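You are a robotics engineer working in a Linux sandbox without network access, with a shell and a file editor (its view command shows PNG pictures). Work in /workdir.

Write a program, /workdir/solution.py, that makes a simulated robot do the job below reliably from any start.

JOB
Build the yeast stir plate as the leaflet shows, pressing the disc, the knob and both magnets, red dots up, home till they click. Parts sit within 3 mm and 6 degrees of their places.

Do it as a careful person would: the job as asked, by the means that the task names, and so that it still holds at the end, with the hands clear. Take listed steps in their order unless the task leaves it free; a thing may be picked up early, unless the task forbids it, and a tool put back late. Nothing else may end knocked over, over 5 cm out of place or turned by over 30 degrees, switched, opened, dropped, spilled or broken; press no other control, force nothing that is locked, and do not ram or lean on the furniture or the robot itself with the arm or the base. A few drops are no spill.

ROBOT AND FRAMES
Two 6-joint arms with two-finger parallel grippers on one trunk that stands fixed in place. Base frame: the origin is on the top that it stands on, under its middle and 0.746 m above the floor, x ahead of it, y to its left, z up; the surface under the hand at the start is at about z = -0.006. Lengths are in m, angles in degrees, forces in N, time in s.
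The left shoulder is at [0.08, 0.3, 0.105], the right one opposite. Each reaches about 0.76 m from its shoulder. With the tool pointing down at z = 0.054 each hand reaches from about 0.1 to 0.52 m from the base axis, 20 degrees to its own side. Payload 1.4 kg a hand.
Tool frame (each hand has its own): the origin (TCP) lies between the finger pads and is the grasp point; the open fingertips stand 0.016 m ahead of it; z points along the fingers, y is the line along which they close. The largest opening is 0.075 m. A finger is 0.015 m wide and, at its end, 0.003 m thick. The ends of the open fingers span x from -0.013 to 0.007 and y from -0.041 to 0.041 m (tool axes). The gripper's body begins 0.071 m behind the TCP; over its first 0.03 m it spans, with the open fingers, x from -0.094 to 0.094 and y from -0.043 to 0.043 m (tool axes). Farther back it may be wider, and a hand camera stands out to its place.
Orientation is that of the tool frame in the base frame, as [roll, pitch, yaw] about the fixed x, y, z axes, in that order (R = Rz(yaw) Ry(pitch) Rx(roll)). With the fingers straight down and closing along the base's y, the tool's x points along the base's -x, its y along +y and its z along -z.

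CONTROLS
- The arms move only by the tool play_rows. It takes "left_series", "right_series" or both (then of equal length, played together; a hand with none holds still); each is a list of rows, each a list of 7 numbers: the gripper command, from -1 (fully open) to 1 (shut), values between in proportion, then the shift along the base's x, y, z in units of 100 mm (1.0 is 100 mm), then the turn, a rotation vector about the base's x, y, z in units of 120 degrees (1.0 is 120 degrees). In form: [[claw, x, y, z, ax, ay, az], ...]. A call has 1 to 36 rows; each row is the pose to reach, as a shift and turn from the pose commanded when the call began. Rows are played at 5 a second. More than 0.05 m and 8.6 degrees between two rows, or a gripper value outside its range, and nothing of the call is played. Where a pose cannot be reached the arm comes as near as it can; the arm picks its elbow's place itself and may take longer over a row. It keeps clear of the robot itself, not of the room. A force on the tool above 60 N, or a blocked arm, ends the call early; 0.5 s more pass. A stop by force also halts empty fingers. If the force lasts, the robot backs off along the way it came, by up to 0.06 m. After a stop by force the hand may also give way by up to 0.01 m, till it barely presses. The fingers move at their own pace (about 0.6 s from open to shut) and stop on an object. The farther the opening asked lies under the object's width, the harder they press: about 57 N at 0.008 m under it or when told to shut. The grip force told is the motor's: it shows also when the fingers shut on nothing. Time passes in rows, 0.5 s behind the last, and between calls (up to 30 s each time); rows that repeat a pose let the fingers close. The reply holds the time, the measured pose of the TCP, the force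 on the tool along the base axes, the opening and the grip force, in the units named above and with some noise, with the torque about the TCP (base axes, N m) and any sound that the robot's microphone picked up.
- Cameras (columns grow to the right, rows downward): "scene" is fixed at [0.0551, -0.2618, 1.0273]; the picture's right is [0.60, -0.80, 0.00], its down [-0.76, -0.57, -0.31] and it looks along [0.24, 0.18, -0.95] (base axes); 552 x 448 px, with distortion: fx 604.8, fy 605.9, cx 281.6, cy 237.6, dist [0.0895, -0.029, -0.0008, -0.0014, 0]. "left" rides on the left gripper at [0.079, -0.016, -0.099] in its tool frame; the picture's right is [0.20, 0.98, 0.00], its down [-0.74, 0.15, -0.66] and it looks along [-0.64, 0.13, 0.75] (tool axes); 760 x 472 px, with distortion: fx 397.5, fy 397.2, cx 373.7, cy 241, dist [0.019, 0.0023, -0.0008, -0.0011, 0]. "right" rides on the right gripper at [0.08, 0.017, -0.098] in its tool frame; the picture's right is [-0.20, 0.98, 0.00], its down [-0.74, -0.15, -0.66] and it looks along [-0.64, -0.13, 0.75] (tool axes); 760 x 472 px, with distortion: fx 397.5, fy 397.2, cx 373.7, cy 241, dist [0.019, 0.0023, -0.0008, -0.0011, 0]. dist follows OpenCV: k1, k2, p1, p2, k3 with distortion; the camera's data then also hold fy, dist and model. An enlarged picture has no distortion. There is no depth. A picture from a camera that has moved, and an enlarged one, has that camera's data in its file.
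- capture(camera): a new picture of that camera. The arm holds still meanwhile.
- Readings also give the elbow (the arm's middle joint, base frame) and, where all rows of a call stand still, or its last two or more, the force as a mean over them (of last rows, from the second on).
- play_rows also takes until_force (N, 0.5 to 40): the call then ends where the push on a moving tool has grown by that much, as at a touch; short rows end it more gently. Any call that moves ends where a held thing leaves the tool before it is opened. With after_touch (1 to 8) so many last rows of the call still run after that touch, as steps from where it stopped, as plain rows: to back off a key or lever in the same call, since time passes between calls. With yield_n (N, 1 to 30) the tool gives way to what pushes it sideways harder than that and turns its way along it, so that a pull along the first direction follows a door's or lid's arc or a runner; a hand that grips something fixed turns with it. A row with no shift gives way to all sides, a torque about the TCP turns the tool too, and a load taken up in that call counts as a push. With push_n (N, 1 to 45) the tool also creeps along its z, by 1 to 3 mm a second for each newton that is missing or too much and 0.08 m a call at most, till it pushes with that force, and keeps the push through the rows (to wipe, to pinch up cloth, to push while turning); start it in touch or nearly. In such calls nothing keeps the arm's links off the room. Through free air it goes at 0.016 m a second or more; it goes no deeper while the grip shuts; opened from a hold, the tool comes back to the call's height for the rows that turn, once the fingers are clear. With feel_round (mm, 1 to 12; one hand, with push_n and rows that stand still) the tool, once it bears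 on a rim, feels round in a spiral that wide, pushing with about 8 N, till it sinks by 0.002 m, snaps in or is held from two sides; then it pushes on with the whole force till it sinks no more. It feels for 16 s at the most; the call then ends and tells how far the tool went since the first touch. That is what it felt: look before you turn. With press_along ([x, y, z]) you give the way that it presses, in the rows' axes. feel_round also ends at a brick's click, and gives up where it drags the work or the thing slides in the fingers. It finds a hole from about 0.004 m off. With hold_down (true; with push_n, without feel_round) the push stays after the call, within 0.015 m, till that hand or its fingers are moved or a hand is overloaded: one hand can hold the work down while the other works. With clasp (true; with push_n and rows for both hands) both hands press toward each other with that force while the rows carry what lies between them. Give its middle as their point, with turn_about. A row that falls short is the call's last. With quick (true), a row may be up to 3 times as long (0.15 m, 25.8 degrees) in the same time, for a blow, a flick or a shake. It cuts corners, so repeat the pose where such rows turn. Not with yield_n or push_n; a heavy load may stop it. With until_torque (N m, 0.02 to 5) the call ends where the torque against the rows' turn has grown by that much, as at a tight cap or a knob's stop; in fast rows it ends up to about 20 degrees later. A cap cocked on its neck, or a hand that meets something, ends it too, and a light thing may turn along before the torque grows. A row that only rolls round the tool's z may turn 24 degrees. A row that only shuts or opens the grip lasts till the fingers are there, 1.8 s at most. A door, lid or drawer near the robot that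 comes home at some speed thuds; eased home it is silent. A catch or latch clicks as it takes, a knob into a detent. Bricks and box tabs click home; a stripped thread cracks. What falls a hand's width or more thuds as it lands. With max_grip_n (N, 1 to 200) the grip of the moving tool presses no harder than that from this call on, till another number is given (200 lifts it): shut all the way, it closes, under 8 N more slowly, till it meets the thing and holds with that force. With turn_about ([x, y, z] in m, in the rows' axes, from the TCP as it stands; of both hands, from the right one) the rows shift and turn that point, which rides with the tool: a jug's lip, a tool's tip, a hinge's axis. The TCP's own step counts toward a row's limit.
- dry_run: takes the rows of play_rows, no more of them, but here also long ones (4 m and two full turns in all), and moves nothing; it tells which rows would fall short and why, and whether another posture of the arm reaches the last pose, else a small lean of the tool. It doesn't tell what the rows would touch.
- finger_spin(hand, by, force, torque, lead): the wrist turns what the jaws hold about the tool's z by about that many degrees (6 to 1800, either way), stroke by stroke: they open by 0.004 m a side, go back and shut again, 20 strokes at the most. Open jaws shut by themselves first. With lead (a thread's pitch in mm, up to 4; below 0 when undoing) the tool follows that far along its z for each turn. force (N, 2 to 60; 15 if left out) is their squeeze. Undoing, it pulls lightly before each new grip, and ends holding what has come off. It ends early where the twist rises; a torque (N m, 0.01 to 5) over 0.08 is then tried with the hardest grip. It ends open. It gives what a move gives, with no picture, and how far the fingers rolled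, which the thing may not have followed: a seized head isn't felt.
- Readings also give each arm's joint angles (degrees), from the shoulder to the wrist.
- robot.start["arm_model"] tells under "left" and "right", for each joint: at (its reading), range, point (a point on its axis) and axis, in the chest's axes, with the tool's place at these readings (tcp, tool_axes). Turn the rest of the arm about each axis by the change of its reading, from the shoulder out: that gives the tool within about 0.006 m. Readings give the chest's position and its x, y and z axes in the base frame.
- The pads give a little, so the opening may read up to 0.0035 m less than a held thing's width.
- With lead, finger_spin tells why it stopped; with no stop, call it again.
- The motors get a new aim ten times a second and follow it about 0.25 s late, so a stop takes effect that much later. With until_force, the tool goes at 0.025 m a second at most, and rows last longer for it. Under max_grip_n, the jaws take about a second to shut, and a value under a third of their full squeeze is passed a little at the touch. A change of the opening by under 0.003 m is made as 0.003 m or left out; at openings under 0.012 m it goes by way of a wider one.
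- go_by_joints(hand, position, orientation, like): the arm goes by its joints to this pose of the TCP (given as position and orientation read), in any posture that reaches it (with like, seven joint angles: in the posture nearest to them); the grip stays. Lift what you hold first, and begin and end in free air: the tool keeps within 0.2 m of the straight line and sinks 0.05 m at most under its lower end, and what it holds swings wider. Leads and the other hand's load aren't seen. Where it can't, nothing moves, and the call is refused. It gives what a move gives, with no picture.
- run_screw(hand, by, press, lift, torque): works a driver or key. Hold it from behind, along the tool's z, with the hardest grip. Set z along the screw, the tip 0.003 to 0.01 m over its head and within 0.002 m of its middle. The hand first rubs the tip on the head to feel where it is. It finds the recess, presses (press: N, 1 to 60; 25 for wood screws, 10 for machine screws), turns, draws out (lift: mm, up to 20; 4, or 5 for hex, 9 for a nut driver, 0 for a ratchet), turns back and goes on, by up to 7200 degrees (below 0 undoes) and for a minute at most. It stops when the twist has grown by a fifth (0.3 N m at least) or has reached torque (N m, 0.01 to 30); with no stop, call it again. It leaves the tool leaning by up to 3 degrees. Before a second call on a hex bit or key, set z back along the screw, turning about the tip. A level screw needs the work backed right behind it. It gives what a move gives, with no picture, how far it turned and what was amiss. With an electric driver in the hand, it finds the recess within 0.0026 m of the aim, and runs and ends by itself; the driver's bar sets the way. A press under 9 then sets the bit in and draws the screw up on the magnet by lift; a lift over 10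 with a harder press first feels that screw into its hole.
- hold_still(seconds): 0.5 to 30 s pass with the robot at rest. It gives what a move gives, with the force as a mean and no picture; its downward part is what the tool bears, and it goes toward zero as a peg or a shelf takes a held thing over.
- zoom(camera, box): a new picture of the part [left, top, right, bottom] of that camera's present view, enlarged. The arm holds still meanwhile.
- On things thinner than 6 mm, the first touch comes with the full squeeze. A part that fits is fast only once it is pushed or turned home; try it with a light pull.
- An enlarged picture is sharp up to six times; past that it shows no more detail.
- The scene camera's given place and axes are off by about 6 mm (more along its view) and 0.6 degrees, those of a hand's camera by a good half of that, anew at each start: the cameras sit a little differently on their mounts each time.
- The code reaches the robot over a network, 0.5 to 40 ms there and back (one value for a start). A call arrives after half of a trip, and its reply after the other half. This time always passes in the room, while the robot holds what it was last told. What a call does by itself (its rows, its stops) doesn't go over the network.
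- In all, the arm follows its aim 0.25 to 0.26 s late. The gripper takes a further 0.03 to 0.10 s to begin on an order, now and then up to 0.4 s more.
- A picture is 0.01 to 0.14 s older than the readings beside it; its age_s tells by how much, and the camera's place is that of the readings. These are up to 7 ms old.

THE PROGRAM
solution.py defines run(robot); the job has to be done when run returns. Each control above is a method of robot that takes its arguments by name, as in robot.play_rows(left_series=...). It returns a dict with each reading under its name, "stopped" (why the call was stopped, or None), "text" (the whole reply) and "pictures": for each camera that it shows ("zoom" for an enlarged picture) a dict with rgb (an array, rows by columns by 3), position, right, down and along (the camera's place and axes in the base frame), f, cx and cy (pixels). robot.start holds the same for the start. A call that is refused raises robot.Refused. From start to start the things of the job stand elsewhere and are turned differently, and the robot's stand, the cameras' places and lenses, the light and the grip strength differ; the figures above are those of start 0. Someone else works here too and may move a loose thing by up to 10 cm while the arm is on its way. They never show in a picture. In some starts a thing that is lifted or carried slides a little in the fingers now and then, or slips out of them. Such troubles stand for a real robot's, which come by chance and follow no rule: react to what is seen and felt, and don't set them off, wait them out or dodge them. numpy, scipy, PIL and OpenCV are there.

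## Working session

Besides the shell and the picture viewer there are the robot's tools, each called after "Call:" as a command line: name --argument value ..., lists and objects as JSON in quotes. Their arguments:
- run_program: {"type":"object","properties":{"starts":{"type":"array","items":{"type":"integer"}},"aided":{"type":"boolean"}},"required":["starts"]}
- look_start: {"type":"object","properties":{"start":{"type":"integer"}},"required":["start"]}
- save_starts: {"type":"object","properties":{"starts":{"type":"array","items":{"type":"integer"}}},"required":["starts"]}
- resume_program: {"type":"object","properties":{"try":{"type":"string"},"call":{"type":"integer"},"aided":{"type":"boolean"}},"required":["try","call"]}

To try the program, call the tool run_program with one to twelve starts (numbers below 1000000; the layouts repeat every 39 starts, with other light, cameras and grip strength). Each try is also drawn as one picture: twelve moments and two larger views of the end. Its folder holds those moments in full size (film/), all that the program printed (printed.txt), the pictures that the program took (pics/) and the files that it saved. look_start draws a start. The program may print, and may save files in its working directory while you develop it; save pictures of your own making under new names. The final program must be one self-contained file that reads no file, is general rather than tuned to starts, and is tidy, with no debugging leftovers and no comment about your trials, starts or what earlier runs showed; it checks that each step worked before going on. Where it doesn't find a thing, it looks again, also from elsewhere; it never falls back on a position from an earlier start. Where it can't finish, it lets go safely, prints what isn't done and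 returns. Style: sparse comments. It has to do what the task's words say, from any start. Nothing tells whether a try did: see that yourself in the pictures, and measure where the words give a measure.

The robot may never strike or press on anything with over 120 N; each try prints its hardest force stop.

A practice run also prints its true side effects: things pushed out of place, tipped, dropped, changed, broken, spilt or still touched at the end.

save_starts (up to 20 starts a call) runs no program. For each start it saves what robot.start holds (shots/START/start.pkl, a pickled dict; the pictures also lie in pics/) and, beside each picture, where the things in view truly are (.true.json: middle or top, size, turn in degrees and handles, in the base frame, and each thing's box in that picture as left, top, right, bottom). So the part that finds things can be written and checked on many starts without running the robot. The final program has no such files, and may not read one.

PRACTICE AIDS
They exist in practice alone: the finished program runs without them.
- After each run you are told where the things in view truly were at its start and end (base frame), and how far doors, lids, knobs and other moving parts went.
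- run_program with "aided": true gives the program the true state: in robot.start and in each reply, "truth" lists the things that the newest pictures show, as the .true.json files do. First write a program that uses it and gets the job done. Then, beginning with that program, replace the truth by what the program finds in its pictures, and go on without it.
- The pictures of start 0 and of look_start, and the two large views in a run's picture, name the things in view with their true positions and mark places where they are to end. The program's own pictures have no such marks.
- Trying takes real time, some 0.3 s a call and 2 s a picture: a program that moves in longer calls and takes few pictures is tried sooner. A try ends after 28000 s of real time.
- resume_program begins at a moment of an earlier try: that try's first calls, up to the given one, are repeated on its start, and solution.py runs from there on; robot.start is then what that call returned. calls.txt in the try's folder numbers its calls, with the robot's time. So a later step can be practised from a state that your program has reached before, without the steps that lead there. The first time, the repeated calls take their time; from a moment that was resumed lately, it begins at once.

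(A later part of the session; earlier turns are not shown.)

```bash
        if k=='leaflet': B.leaflet=np.array([*apply(true_pose(t,1),(0,-t['size'][1]/2,0))[:2],t['yaw']*DEG,t['size'][0]])
        elif k=='magnet':
            if mi<2: B.magnets[mi].stand(W.resting(*t['centre'][:2],t['yaw']*DEG,LYING),LYING);mi+=1
        elif k in SIGNS: getattr(B,k).stand(true_pose(t,sc))
    return B
def tilt(m): return m.arm.hand[0]+'%.1f'%m.cost
if __name__=='__main__':
  DBG['out']=open('/dev/null','w')
  for s in map(int,sys.argv[1:]):
    B=setup(s);P=Planner(B);o=[];t0=time.time()
    for part in (B.board,B.fan,B.disc,*B.magnets,B.top,B.knob):
        o.append(' '+part.kind[:3]+':')
        for it in range(4):
            up=copy.copy(part);up.rest=UPRIGHT
            E=P.seating(part,grips(up))
            if part.rest is LYING:
                m,rest=P.raising(part,P.direct(up,E)[1])
                if not m: o.append('FAIL');break
                o.append(('up' if rest is UPRIGHT else 'mv')+tilt(m)+',');part.stand(m.goal if rest is LYING else pose(m.goal[:3,3]),rest);continue
            m,E=P.direct(part,E)
            if part is B.board and it==0 and (not m or m.cost>2 or P.case_cost(B.case.T)>2):
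                c=P.shifting_case(part)
                if c: o.append('CASE%s(%.0fmm,%.0f),'%(tilt(c),norm(c.goal[:3,3]-B.case.T[:3,3])/MM,wrap(yaw_of(c.goal)-yaw_of(B.case.T))/DEG));B.case.stand(c.goal);continue
                o.append('noCASE,')
            if m: o.append(tilt(m));break
            m=part is not B.board and P.handing_over(part,E)
            if not m: o.append('FAIL');break
            o.append('mv'+tilt(m)+',');part.stand(m.goal)
        part.ride(P.parent(part),P.seats(part)[0])
    print(s,''.join(o),round(time.time()-t0),flush=True)
E
export OMP_NUM_THREADS=1 OPENBLAS_NUM_THREADS=1; (python tmp/p1.py 0 2 4 6 8 10 12 14 16 18 & python tmp/p1.py 1 3 5 7 9 11 13 15 17 19; wait) 2>&1 | sort -n
```

```text
                             ~~~~~~~~~~~^^^^^^
                   ^^^^^^^
           ~~~~~~~~~~~~~~~~~~^^^^^^^^^^^^^^^^^^^^^^^^^^^^^^^^^^^^^
        ~~~~~~~~^^^^^^^^
    T, obstacles = thing.T if T is None else T, self.bench.obstacles(without=[thing])
    m,E=P.direct(part,E)
    return cheapest(endings, self.taking(part)), endings
    return self.world.resting(*self.world.x[self.spot], self.rest)
  File "/workdir/src/j_bench.py", line 42, in T
  File "/workdir/src/k_plan.py", line 106, in taking
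  File "/workdir/src/k_plan.py", line 141, in direct
  File "/workdir/tmp/p1.py", line 31, in <module>
0  boa:noCASE,FAIL fan:r0.7 dis:l2.1 mag:mvr3.1,upr2.5,r1.2 mag:upl1.4,r1.2 top:r0.0 kno:r0.8 11
Traceback (most recent call last):
TypeError: World.resting() missing 2 required positional arguments: 'yaw' and 'rest'
1  boa:r2.0 fan:r0.8 dis:l2.1 mag:mvr0.6,upr1.4,r1.2 mag:upl2.5,l2.2 top:r0.0 kno:r0.8 6
2  boa:noCASE,FAIL fan:r0.7 dis:l1.1 mag:FAIL mag:upl1.8,l1.2 top:r0.0 kno:r0.5 25
3  boa:CASEr1.8(45mm,-60),l1.4 fan:l0.6 dis:l1.1 mag:upl3.0,l1.2 mag:upl2.2,l1.2 top:r0.0 kno:r0.3 10
4  boa:noCASE,FAIL fan:r1.2 dis:r1.6 mag:mvr0.4,upr1.7,r1.2 mag:upl2.9,l2.2 top:r0.0 kno:r0.4 26
5  boa:noCASE,FAIL fan:l2.1 dis:r1.2 mag:mvr0.3,upl1.5,r1.2 mag:upl1.5,r1.2 top:r0.0 kno:r0.4 26
6  boa:noCASE,FAIL fan:r0.8 dis:r1.1 mag:upl1.9,r1.2 mag:mvr1.2,upr1.7,r1.2 top:r1.8 kno:FAIL 15
7  boa:CASEr1.7(19mm,-40),l1.5 fan:l0.8 dis:l1.1 mag:mvr1.4,upr1.4,r1.2 mag:mvl0.8,upl1.7,l1.2 top:r0.3 kno:r0.4 11
8  boa:noCASE,FAIL fan:FAIL dis:l1.1 mag:mvl1.8,upr2.2,l1.2 mag:mvl0.9,upl1.9,l1.2 top:l0.0 kno:l0.8 16
9  boa:noCASE,FAIL fan:r1.3 dis:r1.3 mag:upl2.2,r1.5 mag:mvr3.2,upr1.7,r1.5 top:r0.5 kno:r1.4 16
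10  boa:r1.5 fan:mvl3.5,l1.8 dis:r1.2 mag:mvl0.8,upr2.2,r1.2 mag:upr1.9,r1.2 top:r0.0 kno:r0.3 7
11  boa:CASEr3.4(39mm,-60),l2.2 fan:l1.5 dis:r1.1 mag:mvr0.2,upr1.4,r1.2 mag:upr1.9,r1.2 top:r0.0 kno:r0.3 10
12  boa:r2.0 fan:mvl1.8,r0.9 dis:l2.0 mag:upr2.3,r1.8 mag:mvl0.4,upl1.5,r1.2 top:r0.0 kno:r0.8 7
13  boa:noCASE,FAIL fan:r0.8 dis:r1.1 mag:mvl0.4,upr1.7,r1.2 mag:mvl1.0,upr2.4,r1.7 top:FAIL kno:r1.4 12
15  boa:CASEl2.1(32mm,0),l1.8 fan:r1.1 dis:l1.1 mag:upl1.8,l1.2 mag:mvr0.2,upl1.6,r1.2 top:r0.0 kno:r0.6 8
17  boa:CASEr3.5(128mm,60),l2.6 fan:r3.2 dis:l1.1 mag:mvl1.0,upl1.2,l1.2 mag:upl1.7,l1.2 top:r0.0 kno:r1.2 12
19  boa:noCASE,FAIL fan:r0.7 dis:r1.1 mag:mvl0.4,upl1.8,r1.3 mag:upl2.9,r2.2 top:r0.0 kno:r0.9 18
```

```bash
cd /workdir && ls && wc -l src/* && cat build.sh && cat src/a_kin.py src/b_cam.py
```

```text
build.sh
dev.py
ds.py
mont.py
pics
runs
shots
solution.py
src
start0
tmp
tr.py
  149 src/a_kin.py
   42 src/b_cam.py
  263 src/c_shapes.py
  161 src/d_fit.py
  136 src/e_world.py
  107 src/f_room.py
   63 src/g_leaflet.py
  157 src/h_arm.py
  178 src/i_spot.py
  331 src/j_bench.py
  226 src/k_plan.py
   74 src/x_dev.py
   62 src/x_exp.py
 1949 total
#!/bin/bash
# build.sh dev|final
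cd /workdir
if [ "$1" = final ]; then cat src/[a-w]_*.py | grep -v '#D$' > solution.py; else cat src/[a-w]_*.py src/x_dev.py > solution.py; fi
python -m py_compile solution.py && wc -l solution.py
import copy
import itertools
import time
from collections import namedtuple

import cv2
import numpy as np
from scipy import ndimage, optimize
from scipy.spatial import ConvexHull
from scipy.spatial.transform import Rotation

MM = 1e-3
DEG = np.pi / 180
EX, EY, EZ = np.eye(3)
HANDS = ("left", "right")


# ---------------------------------------------------------------- geometry

def unit(v):
    v = np.asarray(v, float)
    return v / np.maximum(np.linalg.norm(v, axis=-1, keepdims=True), 1e-12)


def norm(v):
    return float(np.linalg.norm(v))


def rot(vector):
    return cv2.Rodrigues(np.asarray(vector, float).reshape(3, 1))[0]


def rotvec(R):
    return Rotation.from_matrix(R).as_rotvec()


def pose(p=(0, 0, 0), R=None):
    T = np.eye(4)
    T[:3, 3] = p
    if R is not None:
        T[:3, :3] = R
    return T


def spin(angle, axis=EZ):
    return pose(R=rot(axis * angle))


def flat_pose(x, y, z, yaw):
    return pose((x, y, z), rot(EZ * yaw))


def inv(T):
    return pose(-T[:3, :3].T @ T[:3, 3], T[:3, :3].T)


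def apply(T, points):
    return np.asarray(points, float) @ T[:3, :3].T + T[:3, 3]


def shifted(T, shift):
    return pose(T[:3, 3] + shift, T[:3, :3])


def yaw_of(T):
    return np.arctan2(T[1, 0], T[0, 0])


def wrap(angle, period=2 * np.pi):
    return (angle + period / 2) % period - period / 2


def angle_between(a, b):
    return float(np.arccos(np.clip(unit(a) @ unit(b), -1, 1)))


def gap(A, B):
    """Shift and turn, in base axes, that lead from pose A to pose B."""
    return B[:3, 3] - A[:3, 3], rotvec(B[:3, :3] @ A[:3, :3].T)


def blend(A, B, t):
    shift, turn = gap(A, B)
    return pose(A[:3, 3] + t * shift, rot(t * turn) @ A[:3, :3])


# -------------------------------------------------------------- kinematics

ARM_BASE = {"left": np.array([0.06, 0.3, 0.105]), "right": np.array([0.06, -0.3, 0.105])}
SHOULDER, UPPER_ARM, WRIST_LINK = 0.02, 0.264, 0.074
FOREARM, FOREARM_BEND = np.hypot(0.245, 0.06), np.arctan2(0.06, 0.245)
WRIST_TO_TCP = np.array([0.044, 0, 0.1663])
TOOL_AT_ZERO = np.array([[0, 0, 1], [0, 1, 0], [-1, 0, 0.]])
JOINT_LOW = np.radians([-148, -88, -74, -88, -88, -118])
JOINT_HIGH = np.radians([148, 118, 85, 88, 88, 118])


def joints_from_reading(hand, angles):
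    q = np.radians(np.array(angles)[[0, 1, 3, 4, 5, 6]] - [0, 0, 90, 0, 90, 0])
    return q * [-1, 1, 1, 1, -1, -1] if hand == "left" else q


def read_pose(reply, hand):
    return pose(reply[hand + "_position"],
                Rotation.from_euler("xyz", reply[hand + "_orientation"], degrees=True).as_matrix())


def chain(hand, q):
    """Tool pose, and a point on each joint's axis with that axis."""
    R1 = rot(EZ * q[0])
    out, side = R1[:, 0], R1[:, 1]
    shoulder = ARM_BASE[hand] + SHOULDER * out
    elbow = shoulder + UPPER_ARM * (np.sin(q[1]) * out + np.cos(q[1]) * EZ)
    slope = q[1] + q[2] - FOREARM_BEND
    knuckle = elbow + FOREARM * (np.cos(slope) * out - np.sin(slope) * EZ)
    R4 = R1 @ rot(EY * (q[1] + q[2] + q[3]))
    wrist = knuckle + WRIST_LINK * R4[:, 0]
    R = R4 @ rot(-EZ * q[4]) @ rot(EX * q[5]) @ TOOL_AT_ZERO
    points = np.array([ARM_BASE[hand], shoulder, elbow, knuckle, wrist, wrist])
    axes = np.array([EZ, side, side, side, -R4[:, 2], R[:, 2]])
    return pose(wrist + R @ WRIST_TO_TCP, R), points, axes


def solve_joints(hand, T, stretch=False):
    """Elbow-up joint angles for a tool pose, or None out of reach."""
    R = T[:3, :3]
    w = T[:3, 3] - R @ WRIST_TO_TCP - ARM_BASE[hand]
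    q0 = np.arctan2(w[1], w[0])
    M = rot(-EZ * q0) @ R @ TOOL_AT_ZERO.T
    pitch = np.arctan2(-M[2, 0], M[0, 0])
    r = np.hypot(w[0], w[1]) - SHOULDER - WRIST_LINK * np.cos(pitch)
    z = w[2] + WRIST_LINK * np.sin(pitch)
    d = min(np.hypot(r, z), UPPER_ARM + FOREARM - 1e-6 * stretch)
    if not 0.05 < d < UPPER_ARM + FOREARM:
        return None
    q1 = np.arctan2(r, z) - np.arccos((UPPER_ARM ** 2 + d * d - FOREARM ** 2) / (2 * UPPER_ARM * d))
    inner = np.arccos((UPPER_ARM ** 2 + FOREARM ** 2 - d * d) / (2 * UPPER_ARM * FOREARM))
    q2 = np.pi / 2 - inner + FOREARM_BEND
    return np.array([q0, q1, q2, wrap(pitch - q1 - q2), -np.arcsin(np.clip(M[1, 0], -1, 1)),
                     np.arctan2(-M[1, 2], M[1, 1])])


def joint_margin(q):
    return -1.0 if q is None else float(np.minimum(q - JOINT_LOW, JOINT_HIGH - q).min())


def pointing_down(yaw, tilt=0.0):
    """Tool axes with the fingers down; a tilt above 0 swings them away from the camera's side."""
    return rot(EZ * yaw) @ np.diag([-1.0, 1, -1]) @ rot(-EY * tilt)


# ----------------------------------------------------------------- cameras

class View:
    """One picture with its lens and the pose of its camera."""

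    def __init__(self, picture):
        self.rgb = np.ascontiguousarray(picture["rgb"], dtype=np.uint8)
        self.size = np.array(self.rgb.shape[1::-1])
        self.focal = np.array([picture["f"], picture.get("fy", picture["f"])], float)
        self.centre = np.array([picture["cx"], picture["cy"]], float) - 0.5
        self.dist = np.array(picture.get("dist", np.zeros(5)), float)
        u, _, vt = np.linalg.svd(np.column_stack([picture["right"], picture["down"], picture["along"]]))
        self.T = pose(picture["position"], u @ vt)

    def pixels(self, local):
        z = np.maximum(local[..., 2], 1e-3)
        x, y = np.clip(local[..., 0] / z, -1.6, 1.6), np.clip(local[..., 1] / z, -1.6, 1.6)
        k1, k2, p1, p2, k3 = self.dist
        r2 = x * x + y * y
        gain = 1 + r2 * (k1 + r2 * (k2 + r2 * k3))
        u = x * gain + 2 * p1 * x * y + p2 * (r2 + 2 * x * x)
        v = y * gain + p1 * (r2 + 2 * y * y) + 2 * p2 * x * y
        return np.stack([u, v], -1) * self.focal + self.centre

    def project(self, points):
        return self.pixels(apply(inv(self.T), points))

    def local_rays(self, uv):
        uv = np.asarray(uv, float)
        ray = np.concatenate([(uv - self.centre) / self.focal, np.ones(uv.shape[:-1] + (1,))], -1)
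        for _ in range(4 if self.dist.any() else 0):
            ray[..., :2] -= (self.pixels(ray) - uv) / self.focal
        return ray

    def on_plane(self, uv, z):
        ray = self.local_rays(uv) @ self.T[:3, :3].T
        return self.T[:3, 3] + ray * ((z - self.T[2, 3]) / np.minimum(ray[..., 2:], -1e-3))

    def inside(self, uv, margin=0):
        return ((uv >= margin) & (uv <= self.size - 1 - margin)).all(-1)
```

```bash
cd /workdir && cat src/c_shapes.py
```

```text
# ------------------------------------------------------------------ shapes

def hull_planes(corners, grow=0.0):
    planes = np.unique(ConvexHull(corners).equations.round(7), axis=0)
    planes[:, -1] -= grow
    return planes


def hidden(solids, points, eye):
    """Which of the points lie behind one of the convex solids, as seen from the eye."""
    if not solids:
        return np.zeros(len(points), bool)
    planes = np.concatenate(solids)
    first = np.cumsum([0] + [len(s) for s in solids[:-1]])
    height = points @ planes[:, :3].T + planes[:, 3]
    rise = (eye - points) @ planes[:, :3].T
    t = -height / np.where(np.abs(rise) < 1e-12, 1e-12, rise)
    enter = np.maximum.reduceat(np.where(rise <= -1e-12, t, 0), first, axis=1)
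    leave = np.minimum.reduceat(np.where(rise > -1e-12, t, 1), first, axis=1)
    return (np.maximum(enter, 0) < np.minimum(leave, 1)).any(1)


def moved_solids(T, solids, scale=1.0):
    back = np.diag([1, 1, 1, scale]) @ inv(T)
    return [planes @ back for planes in solids]


class Shape:
    """Edges and convex solids of a thing; built in mm at its nominal size, kept in m."""

    def __init__(self, step):
        self.step = step
        self.samples = np.zeros((0, 9))
        self.solids = []
        self.corners = np.zeros((0, 3))
        self.paint = np.zeros((0, 3))

    def _add(self, points, tangents, weight, radius=0.0, flare=0.0):
        rows = np.zeros((len(points), 9))
        rows[:, :3], rows[:, 3:6] = points * MM, unit(tangents)
        rows[:, 6], rows[:, 7], rows[:, 8] = weight, radius * MM, flare
        self.samples = np.vstack([self.samples, rows])

    def _spread(self, length, step):
        n = max(int(round(length / (step or self.step))), 1)
        return (np.arange(n) + 0.5) / n

    def line(self, a, b, weight=1.0, step=None):
        a, b = np.array(a, float), np.array(b, float)
        self._add(a + self._spread(norm(b - a), step)[:, None] * (b - a), b - a, weight)

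    def path(self, corners, z, weight=1.0, step=None, closed=True):
        for a, b in zip(corners, corners[1:] + corners[:closed]):
            self.line((*a, z), (*b, z), weight, step)

    def uprights(self, corners, z0, z1, weight=1.0, step=None):
        for corner in corners:
            self.line((*corner, z0), (*corner, z1), weight, step)

    def ring(self, x, y, z, radius, weight=1.0, step=None):
        a = 2 * np.pi * self._spread(2 * np.pi * radius, step)
        self._add(np.c_[x + radius * np.cos(a), y + radius * np.sin(a), z + 0 * a],
                  np.c_[-np.sin(a), np.cos(a), 0 * a], weight)

    def solid(self, corners):
        corners = np.array(corners, float) * MM
        self.solids.append(hull_planes(corners, -0.1 * MM))
        self.corners = np.vstack([self.corners, corners])

    def prism(self, corners, z0, z1):
        self.solid([(*c, z) for c in corners for z in (z0, z1)])

    def cone(self, x, y, z0, z1, r0, r1, weight=1.0, step=None):
        """An upright round solid with its two outlines, which depend on the view."""
        a = np.arange(16) * np.pi / 8
        self.solid([(x + r * np.cos(b), y + r * np.sin(b), z) for b in a for r, z in ((r0, z0), (r1, z1))])
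        t = self._spread(z1 - z0, step)
        for side in (-1, 1) if weight else ():
            self._add(np.c_[x + 0 * t, y + 0 * t, z0 + t * (z1 - z0)], EZ, weight,
                      side * (r0 + t * (r1 - r0)), side * (r1 - r0) / (z1 - z0))

    def painted(self, xs, ys, zs):
        """Marks points just off the skin where the thing has its own colour."""
        self.paint = np.vstack([self.paint, np.array(list(itertools.product(xs, ys, zs))) * MM])

    def joined(self, others):
        """This shape with others on it, each given with its pose."""
        whole = copy.copy(self)
        for other, T in others:
            rows = other.samples.copy()
            rows[:, :3], rows[:, 3:6] = apply(T, rows[:, :3]), rows[:, 3:6] @ T[:3, :3].T
            whole.samples = np.vstack([whole.samples, rows])
            whole.solids = whole.solids + moved_solids(T, other.solids)
            whole.corners = np.vstack([whole.corners, apply(T, other.corners)])
            whole.paint = self.paint if len(self.paint) else apply(T, other.paint)
        return whole

    def seen_from(self, eye):
        """Points, tangents and weights of the edge samples, and which of them face the eye."""
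        points, tangents = self.samples[:, :3], self.samples[:, 3:6]
        radius, flare = self.samples[:, 7:8], self.samples[:, 8:9]
        level = (eye - points) * [1, 1, 0]
        reach = np.linalg.norm(level, axis=1, keepdims=True) + 1e-9
        lean = (np.abs(radius) + np.sign(radius) * flare * (eye[2] - points[:, 2:])) / reach
        outward = np.sign(radius) * lean * level / reach
        outward += np.sqrt(np.maximum(1 - lean ** 2, 0)) * np.cross(EZ, level / reach)
        points, tangents = points + radius * outward, unit(tangents + flare * outward)
        seen = (np.abs(lean[:, 0]) < 0.9) & ~hidden(self.solids, points, eye)
        seen &= np.abs((unit(eye - points) * tangents).sum(1)) < 0.97
        return points, tangents, self.samples[:, 6], seen


def oblong(x0, x1, y0, y1):
    return [(x0, y0), (x1, y0), (x1, y1), (x0, y1)]


def square(half):
    return oblong(-half, half, -half, half)


def case_shape(out=64, inner=60.3, rim=49.5, floor=6, front=114, desk=29, pin=24, pin_r=1.95, pin_z=30.1, tip_z=33, tip_r=0.7,
               foot_r=4.9, foot_z=9.7, gy=47.1, gw=5, gx0=23, gx1=32, gz=25.8, sw=2.9, sx=29, ky=92.1, kr=2.9, kz=40.5, kt=42, ktr=1.9):
    s = Shape(4)
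    s.prism(oblong(-out, out, -front, out), 0, floor)
    s.prism(oblong(-out, out, -front, -inner), 0, desk)
    for a in (-1, 1):
        s.prism(oblong(a * inner, a * out, -out, out), 0, rim)
        s.prism(oblong(-out, out, a * inner, a * out), 0, rim)
        guide = oblong(a * gx0, a * gx1, gy - gw, gy + gw)
        s.prism(guide, 0, gz)
        s.path(guide + oblong(a * gx0, a * sx, gy + sw, gy - sw), gz, step=2)
        s.uprights(guide, floor, gz, step=3)
    s.path(square(out), rim)
    s.path(square(inner), rim)
    s.path(square(inner), floor, 0.5, 6)
    s.uprights(square(inner), floor, rim, 0.5, 6)
    s.path(oblong(-out, out, -front, out), 0, 0.5)
    s.path([(-out, -out), (-out, -front), (out, -front), (out, -out)], desk)
    s.uprights([(-out, out), (out, out)], 0, rim)
    s.uprights([(-out, -out), (out, -out)], desk, rim)
    s.uprights([(-out, -front), (out, -front)], 0, desk)
    for x, y in square(pin):
        s.cone(x, y, 0, foot_z, foot_r, foot_r, 0)
        s.ring(x, y, foot_z, foot_r, 0.5, 3)
        s.ring(x, y, floor, foot_r, 0.5, 3)
        s.cone(x, y, foot_z, pin_z, pin_r, pin_r, step=2.5)
        s.cone(x, y, pin_z, tip_z, pin_r, tip_r, step=1.5)
    s.cone(0, -ky, desk, kz, kr, kr, step=1.5)
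    s.cone(0, -ky, kz, kt, kr, ktr, step=1)
    s.ring(0, -ky, kt, ktr, step=1)
    s.ring(0, -ky, desk, kr, step=1.5)
    s.painted((-50, -12, 12, 50), (-106, -75, -40, 0, 35), (floor + 1, desk + 1))
    return s


def fan_shape(half=30, top=18, hole=24, hole_r=2.7, duct=28.2, hub=12.8, hub_z=17.5, kr=2.5, kz=21.8, kt=23.5, ktr=1.5):
    s = Shape(2)
    s.prism(square(half), 0, top)
    s.path(square(half), top)
    s.path(square(half), 0, 0.6)
    s.uprights(square(half), 0, top)
    for x, y in square(hole):
        s.ring(x, y, top, hole_r, step=1.2)
    s.ring(0, 0, top, duct, 0.7, 3)
    s.cone(0, 0, 0, hub_z, hub, hub, 0)
    s.ring(0, 0, hub_z, hub, 0.4, 3)
    s.cone(0, 0, hub_z, kz, kr, kr, step=1)
    s.cone(0, 0, kz, kt, kr, ktr, step=1)
    s.ring(0, 0, kt, ktr, step=1)
    s.painted((-27, -9, 9, 27), (-27, -9, 9, 27), (top,))
    return s


def disc_shape(r=24, top=12, hole=14.5, hole_r=6.25):
    s = Shape(2)
    s.cone(0, 0, 0, top, r, r)
    s.ring(0, 0, 0, r, 0.7)
    s.ring(0, 0, top, r)
    for a in (-1, 1):
        s.ring(a * hole, 0, top, hole_r, step=1.2)
    s.painted((-6, 0, 6), (-18, -9, 0, 9, 18), (top,))
    return s


def top_shape(half=64, under=6.5, face=8.8, top=20, out=28.9, inner=24.8):
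    s = Shape(3)
    s.prism(square(half), under, face)
    s.path(square(half), face)
    s.path(square(half), under, 0.4, 6)
    s.cone(0, 0, face, top, out, out, 0.5)
    s.ring(0, 0, top, out)
    s.ring(0, 0, top, inner)
    s.ring(0, 0, face, out, 0.5)
    s.prism(square(59.5), 0, under)
    s.painted((-55, -35, 35, 55), (-55, -20, 20, 55), (face,))
    return s


def knob_shape(r=13.8, side=16.5, top=19, top_r=11, cap=8.9, r1=13.4):
    s = Shape(1.5)
    s.cone(0, 0, 0, side, r, r1)
    s.cone(0, 0, side, top, r1, top_r, 0)
    s.ring(0, 0, 0, r, 0.5)
    s.ring(0, 0, side, r1, 0.5)
    s.ring(0, 0, top, top_r, 0.5)
    s.ring(0, 0, top, cap, step=1)
    s.painted((-5, 0, 5), (-5, 0, 5), (top,))
    return s


MAGNET_RADIUS, MAGNET_HEIGHT, DOT_RADIUS = 5.95 * MM, 15 * MM, 4.65 * MM


def magnet_shape():
    s = Shape(1)
    s.cone(0, 0, 0, MAGNET_HEIGHT / MM, MAGNET_RADIUS / MM, MAGNET_RADIUS / MM, 0)
    s.ring(0, 0, MAGNET_HEIGHT / MM, DOT_RADIUS / MM)
    return s


def board_shape(half=28, t=0.8, top=36, c0=4.1, c1=14, z0=9.4, z1=19.2, ct=3.9):
    s = Shape(1.5)
    s.prism(oblong(-half, half, -t, t), 0, top)
    s.uprights(oblong(-half, half, -t, t), 0, top)
    for z in (0, top):
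        s.path(oblong(-half, half, -t, t), z)
    for a in (-1, 1):
        chip = oblong(a * c0, a * c1, -ct, -t)
        s.prism(oblong(a * c0, a * c1, -ct, 0), z0, z1)
        s.uprights(chip, z0, z1)
        for z in (z0, z1):
            s.path(chip, z)
    s.painted((-24, -12, 0, 12, 24), (-t, t), (24, 30, 35))
    return s


def block_shape(hx=40, hy=22, foot=5, rx=40, ry=10.4, slot=1.3, top=16):
    s = Shape(3)
    s.prism(oblong(-hx, hx, -hy, hy), 0, foot)
    s.path(oblong(-hx, hx, -hy, hy), 0, 0.5)
    s.path(oblong(-hx, hx, -hy, hy), foot)
    s.path(oblong(-rx, rx, -ry, ry), foot, 0.5)
    for a in (-1, 1):
        s.prism(oblong(-rx, rx, a * slot, a * ry), 0, top)
        s.path(oblong(-rx, rx, a * slot, a * ry), top)
    s.uprights(oblong(-rx, rx, -ry, ry), foot, top, 0.5)
    return s


def finger_shape(half=37.5, fx=6.8, fx2=7, tz=16.4, bx=-6.3, sx=-37.7, sz=-22, sy=1.1, fy=2, o0=2.75, o1=5.9, o1z=-3, o2=13.7, o2z=-28, i0=0.3, o3=5.3):
    s = Shape(1.5)
    for a in (-1, 1):
        def at(x, y, z):
            return x, a * (half + y), z
        s.line(at(fx - 2, i0, tz), at(bx + 1, i0, tz), 2)
        s.line(at(bx - 1, i0, tz - 1), at(sx, sy, sz), 1, 2.5)
        s.line(at(fx, o0, tz - 2), at(fx, o1, o1z), 2)
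        s.line(at(fx, o3, o1z - 2), at(fx2, o2, o2z), 1, 2.5)
        s.line(at(fx - 0.6, i0 + 0.6, tz - 0.6), at(fx - 0.6, i0 + 1.8, tz - 0.6), 4, 0.4)
        s.corners = np.vstack([s.corners, np.array([at(fx, 0, tz), at(sx, sy, sz), at(fx, o2, o2z)]) * MM])
    return s
```

```bash
cd /workdir && cat src/d_fit.py src/e_world.py
```

```text
# ------------------------------------------------------------ edge fitting

def scaled(T, scale):
    return T @ np.diag([scale, scale, scale, 1])


def tones(view):
    """The picture on a scale that evens out dark and bright edges, and the size of its grain there."""
    if not hasattr(view, "tones"):
        view.tones = cv2.GaussianBlur(np.log(view.rgb.astype(np.float32) + 25), (0, 0), 0.6)
        slope = np.linalg.norm(view.tones[:, 2:] - view.tones[:, :-2], axis=2) / 2
        view.grain = max(float(np.median(slope)), 0.004)
    return view.tones, view.grain


def visible_edges(view, shape, T, scale, blockers=(), margin=2):
    """Edge samples in sight: places and tangents in the base frame, weights and indices."""
    eye = view.T[:3, 3]
    points, tangents, weights, seen = shape.seen_from(apply(inv(T), eye) / scale)
    points, tangents = apply(T, points * scale), tangents @ T[:3, :3].T
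    seen &= view.inside(view.project(points), margin) & ((points - eye) @ view.T[:3, 2] > 0.02)
    seen[seen] = ~hidden(list(blockers), points[seen], eye)
    return points[seen], tangents[seen], weights[seen], np.flatnonzero(seen)


def edge_frames(view, points, tangents):
    uv = view.project(points)
    along = unit(view.project(points + 0.1 * MM * tangents) - uv)
    return uv, along, along[:, ::-1] * [-1, 1]


def edges_across(view, uv, along, across, reach, keep=5):
    """Offsets (px) and strengths (0 to 1) of the clearest edges on a short line across each sample."""
    image, grain = tones(view)
    t = np.arange(-reach - 2, reach + 3)
    grid = uv[:, None, None] + t[:, None] * across[:, None, None] \
        + np.arange(-3, 3.1, 1.5)[:, None, None] * along[:, None, None]
    strip = cv2.remap(image, grid.reshape(len(uv), -1, 2).astype(np.float32), None, cv2.INTER_LINEAR,
                      borderMode=cv2.BORDER_REPLICATE).reshape(len(uv), 5, len(t), 3)
    profile = strip.mean(1)
    slope = np.linalg.norm(profile[:, 2:] - profile[:, :-2], axis=2) / 2
    slant = np.linalg.norm(strip[:, 3:].mean(1) - strip[:, :2].mean(1), axis=2)[:, 2:-2] / 4.5
    before, here, after = slope[:, :-2], slope[:, 1:-1], slope[:, 2:]
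    peak = (here > before) & (here >= after) & (slant < 0.5 * here)
    offsets = t[2:-2] + 0.5 * (after - before) / np.maximum(2 * here - before - after, 1e-9) * peak
    excess = np.maximum(here / grain - 0.8, 0) * peak
    strength = excess / (excess + 1.5) * np.sqrt(np.minimum(3 * here / (here.max(1, keepdims=True) + 1e-9), 1))
    best = np.argsort(-strength, axis=1)[:, :keep]
    return np.take_along_axis(offsets, best, 1), np.take_along_axis(strength, best, 1)


def nudged(T, scale, step):
    return pose(T[:3, 3] + step[:3], rot(step[3:6]) @ T[:3, :3]), scale * (1 + step[6])


def leeway(shift, turn, size=1e-5, axes=np.eye(3)):
    """Stiffness of a guess that may be off by so many mm and degrees along the axes, and by a share in size."""
    K = np.zeros((7, 7))
    K[:3, :3] = axes @ np.diag((np.ones(3) * shift * MM) ** -2.0) @ axes.T
    K[3:6, 3:6] = axes @ np.diag((np.ones(3) * turn * DEG) ** -2.0) @ axes.T
    K[6, 6] = size ** -2.0
    return K


class Fit:
    """Pose and size of a shape, the share and the number of its edges found, and how sure each unknown is."""

    def __init__(self, T, scale, score=0.0, count=0.0, information=None):
        self.T, self.scale, self.score, self.count = T, scale, score, count
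        self.information = np.zeros((7, 7)) if information is None else information


def edge_equations(view, shape, T, scale, blockers, reach):
    points, tangents, weights, _ = visible_edges(view, shape, T, scale, blockers)
    if len(points) < 4:
        return None
    per_mm = view.focal[0] * MM / np.median(np.linalg.norm(points - view.T[:3, 3], axis=1))
    reach_px = int(np.clip(reach * per_mm, 3, 40))
    uv, along, across = edge_frames(view, points, tangents)
    offsets, strengths = edges_across(view, uv, along, across, reach_px)
    pull = np.stack([((view.project(points + 1e-5 * e) - uv) * across).sum(1) / 1e-5 for e in np.eye(3)], 1)
    arm = points - T[:3, 3]
    J = np.column_stack([pull, np.cross(arm, pull), (arm * pull).sum(1)])
    noise = np.full(len(uv), np.hypot(0.55, 0.16 * per_mm))
    return J, offsets, strengths, weights, noise, np.full(len(uv), reach_px)


def fit_shape(views, shape, T, scale, stiffness, blockers=(), reaches=(3, 1.5, 1), anchor=None):
    """Moves a shape till its edges lie on those of the pictures; the anchor pose holds it with that stiffness."""
    anchor, scale0, result = T if anchor is None else anchor, scale, Fit(T, scale)
    for reach in reaches:
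        equations = [e for e in (edge_equations(v, shape, T, scale, blockers, reach) for v in views) if e]
        if not equations:
            return Fit(T, scale)
        J, offsets, strengths, weights, noise, reach_px = map(np.concatenate, zip(*equations))
        drift = np.concatenate([*gap(anchor, T), [scale / scale0 - 1]])
        step = np.zeros(7)
        for shrink in np.geomspace(0.5, 0.15, 8):
            sigma = np.maximum(shrink * reach_px, noise)
            misfit = offsets - (J @ step)[:, None]
            belief = strengths * np.exp(-0.5 * (misfit / sigma[:, None]) ** 2)
            total = belief.sum(1)
            aim = (belief * offsets).sum(1) / (total + 1e-9)
            trust = weights * total / (total + 0.25) / (2 * sigma) ** 2
            information = J.T @ (J * trust[:, None])
            step = np.linalg.solve(information + stiffness, J.T @ (trust * aim) - stiffness @ drift)
        misfit = (offsets - (J @ step)[:, None]) / (1.5 * noise[:, None])
        found = (np.minimum(2 * strengths, 1) * np.exp(-0.5 * misfit ** 2)).max(1) @ weights
        T, scale = nudged(T, scale, step)
        result = Fit(T, scale, found / weights.sum(), found, information)
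    return result


def edge_maps(view, shrink):
    """For eight directions, how clearly an edge runs so near each pixel of the shrunk picture."""
    shrink = max(round(2 * shrink) / 2, 1)
    cache = view.__dict__.setdefault("maps", {})
    if shrink not in cache:
        image = cv2.resize(tones(view)[0], None, fx=1 / shrink, fy=1 / shrink, interpolation=cv2.INTER_AREA)
        gx, gy = cv2.Scharr(image, -1, 1, 0) / 32, cv2.Scharr(image, -1, 0, 1) / 32
        xx, yy, xy = (gx * gx).sum(2), (gy * gy).sum(2), (gx * gy).sum(2)
        slope, heading = np.sqrt(xx + yy), np.arctan2(2 * xy, xx - yy) / 2
        excess = np.maximum(slope / max(np.median(slope), 0.006) - 1.2, 0)
        clear = excess / (excess + 2.5) * (slope / (cv2.dilate(slope, np.ones((3, 3))) + 1e-9))
        maps = np.stack([cv2.GaussianBlur(cv2.dilate(clear * np.cos(heading - k * np.pi / 8) ** 12, np.ones((3, 3))),
                                          (0, 0), 0.8) for k in range(8)])
        maps -= 0.5 * maps.mean(0)
        maps[:, [0, -1]] = maps[:, :, [0, -1]] = 0.1
        cache[shrink] = maps
    return cache[shrink], shrink


def search_shape(view, shape, poses, scale, shifts, grid, blockers=(), best=4):
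    """The best of the poses, each tried at all the shifts; grid is their spacing in m."""
    found = []
    for T in poses:
        points, tangents, weights, _ = visible_edges(view, shape, T, scale, blockers, margin=-30)
        if len(points) < 12:
            continue
        pick = np.linspace(0, len(points) - 1, min(len(points), 170)).astype(int)
        points, tangents, weights = points[pick], tangents[pick], weights[pick]
        maps, shrink = edge_maps(view, 0.5 * grid * view.focal[0] / norm(T[:3, 3] - view.T[:3, 3]))
        across = edge_frames(view, points, tangents)[2]
        heading = np.round(np.arctan2(across[:, 1], across[:, 0]) * 8 / np.pi).astype(int) % 8
        local = apply(inv(view.T), points) + (shifts @ view.T[:3, :3])[:, None]
        uv = np.clip((view.pixels(local.astype(np.float32)) + 0.5) / shrink, 0, np.array(maps.shape[:0:-1]) - 1)
        scores = maps[heading, uv[..., 1].astype(int), uv[..., 0].astype(int)] @ weights / weights.sum()
        for _ in range(best):
            k = scores.argmax()
            found.append((scores[k], shifted(T, shifts[k])))
            scores[np.linalg.norm(shifts - shifts[k], axis=1) < 1.6 * grid] = -1
    found.sort(key=lambda entry: -entry[0])
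    return [T for _, T in found[:best]]


def level_shifts(radius, grid, heights=(0.0,)):
    g = np.arange(-np.ceil(radius / grid), np.ceil(radius / grid) + 1) * grid
    shifts = np.stack(np.meshgrid(g, g, heights), -1).reshape(-1, 3)
    return shifts[np.linalg.norm(shifts[:, :2], axis=1) <= radius + grid / 2]


# ------------------------------------------------- calibration of the room

def cross_matrix(v):
    return np.array([[0, -v[2], v[1]], [v[2], 0, -v[0]], [-v[1], v[0], 0]])


class World:
    """Least squares over all sightings: size of the kit, table height, errors of cameras and joints, places."""

    SCENE = slice(2, 8)
    JOINTS = {"left": slice(8, 14), "right": slice(26, 32)}
    SAG = {"left": slice(14, 20), "right": slice(32, 38)}
    MOUNT = {"left": slice(20, 26), "right": slice(38, 44)}
    PLAY = np.radians([0.12, 0.1, 0.1, 0.2, 0.2, 0.2])

    def __init__(self, start):
        arm = [*np.radians([1.5, 1.5, 1.5, 3, 3, 3]), *np.radians([0.1, 2, 2, 5, 5, 0.1]),
               *[3 * MM] * 3, *[0.35 * DEG] * 3]
        self.doubt = np.array([0.06, 7 * MM, *[8 * MM] * 3, *[0.6 * DEG] * 3, *arm, *arm])
        self.usual = np.zeros(len(self.doubt))
        self.usual[:2] = 1, -0.005
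        self.x = self.usual.copy()
        self.spread = np.diag(self.doubt ** 2)
        self.sightings = []
        self.given_mount = {h: inv(read_pose(start, h)) @ View(start["pictures"][h]).T for h in HANDS}

    @property
    def scale(self):
        return self.x[0]

    @property
    def table(self):
        return self.x[1]

    def mount(self, hand):
        given, error = self.given_mount[hand], self.x[self.MOUNT[hand]]
        return pose(given[:3, 3] + error[:3], rot(error[3:]) @ given[:3, :3])

    @staticmethod
    def levers(hand, q):
        _, points, axes = chain(hand, q)
        return (np.cross(EZ, points[5] + 0.05 * axes[5] - points) * axes).sum(1)

    def joint_error(self, hand, q):
        return self.x[self.JOINTS[hand]] + self.x[self.SAG[hand]] * self.levers(hand, q)

    def true_joints(self, hand, read):
        q = solve_joints(hand, read, stretch=True)
        return q + self.joint_error(hand, q)

    def camera(self, source, given):
        if source == "scene":
            error = self.x[self.SCENE]
            return pose(given[:3, 3] + error[:3], rot(error[3:]) @ given[:3, :3])
        q = self.true_joints(source, given @ inv(self.given_mount[source]))
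        return chain(source, q)[0] @ self.mount(source)

    def view(self, source, picture):
        view = View(picture)
        view.source, view.given = source, view.T
        view.T = self.camera(source, view.given)
        return view

    def new_spot(self, x, y, yaw, shift=50, turn=30):
        """A new place on the table, known so far within so many mm and degrees."""
        self.x, self.usual = np.append(self.x, [x, y, yaw]), np.append(self.usual, [x, y, yaw])
        self.doubt = np.append(self.doubt, [shift * MM, shift * MM, turn * DEG])
        self.spread = np.pad(self.spread, (0, 3))
        self.spread[-3:, -3:] = np.diag(self.doubt[-3:] ** 2)
        return slice(len(self.x) - 3, len(self.x))

    def resting(self, x, y, yaw, rest):
        """Pose of a thing on the table; rest tells how it lies there, at its nominal size."""
        return flat_pose(x, y, self.table, yaw) @ pose(rest[:3, 3] * self.scale, rest[:3, :3])

    def note(self, view, fit, spot=None, rest=None, depth_doubt=0.004):
        """Adds a sighting of a thing on its spot or, with no spot, of the camera's own fingers."""
        spread = np.linalg.inv((fit.information + leeway(100, 60))[:6, :6])
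        ray = fit.T[:3, 3] - view.T[:3, 3]
        spread += np.diag([(0.3 * MM) ** 2] * 3 + [(0.2 * DEG) ** 2] * 3)
        spread[:3, :3] += np.outer(ray, ray) * depth_doubt ** 2
        seen = inv(view.T) @ fit.T
        seen[:3, 3] /= fit.scale
        self.sightings.append((view.source, view.given, seen, spread, spot, rest))

    def equations(self, source, given, seen, spread, spot, rest):
        J = np.zeros((6, len(self.x)))
        camera = self.camera(source, given)
        T = camera @ pose(seen[:3, 3] * (self.scale if spot else 1), seen[:3, :3])
        ray = T[:3, 3] - camera[:3, 3]
        swing = np.block([[np.eye(3), -cross_matrix(ray)], [np.zeros((3, 3)), np.eye(3)]])
        if source == "scene":
            J[:, self.SCENE] = swing
        else:
            q = self.true_joints(source, given @ inv(self.given_mount[source]))
            tool, points, axes = chain(source, q)
            J[:, self.MOUNT[source]] = swing @ np.kron(np.eye(2), tool[:3, :3])
            if not spot:
                return J, np.concatenate(gap(tool, T)), spread
            joints = np.vstack([np.cross(axes, T[:3, 3] - points).T, axes.T])
            J[:, self.JOINTS[source]] = joints
            J[:, self.SAG[source]] = joints * self.levers(source, q)
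            spread = spread + (joints * self.PLAY ** 2) @ joints.T
        model = self.resting(*self.x[spot], rest)
        offset = model[:3, 3] - [*self.x[spot][:2], self.table]
        J[:3, 0], J[2, 1] = ray - offset, -1
        J[:, spot] = -np.column_stack([[*EX, 0, 0, 0], [*EY, 0, 0, 0], [*np.cross(EZ, offset), *EZ]])
        return J, np.concatenate(gap(model, T)), spread

    def expected_spread(self, view, spot, rest):
        """Covariance of the pose at which this view should show a thing."""
        seen = inv(view.T) @ self.resting(*self.x[spot], rest)
        seen[:3, 3] /= self.scale
        floor = np.diag([(0.5 * MM) ** 2] * 3 + [(0.2 * DEG) ** 2] * 3)
        J, _, play = self.equations(view.source, view.given, seen, floor, spot, rest)
        return J @ self.spread @ J.T + play

    def solve(self, rounds=3):
        """Returns how badly the sightings disagree, as a sum of squares that levels off for outliers."""
        for k in range(rounds):
            H, g = np.diag(self.doubt ** -2.0), (self.usual - self.x) / self.doubt ** 2
            strain = g @ (self.usual - self.x)
            for sighting in self.sightings:
                J, misfit, spread = self.equations(*sighting)
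                weight = np.linalg.inv(spread)
                squares = misfit @ weight @ misfit
                strain += 25 * np.log1p(squares / 25)
                if k or sighting is not self.sightings[-1]:
                    weight /= 1 + squares / 25
                H += J.T @ weight @ J
                g -= J.T @ weight @ misfit
            self.spread = np.linalg.inv(H)
            self.x = self.x + self.spread @ g
        return strain
```

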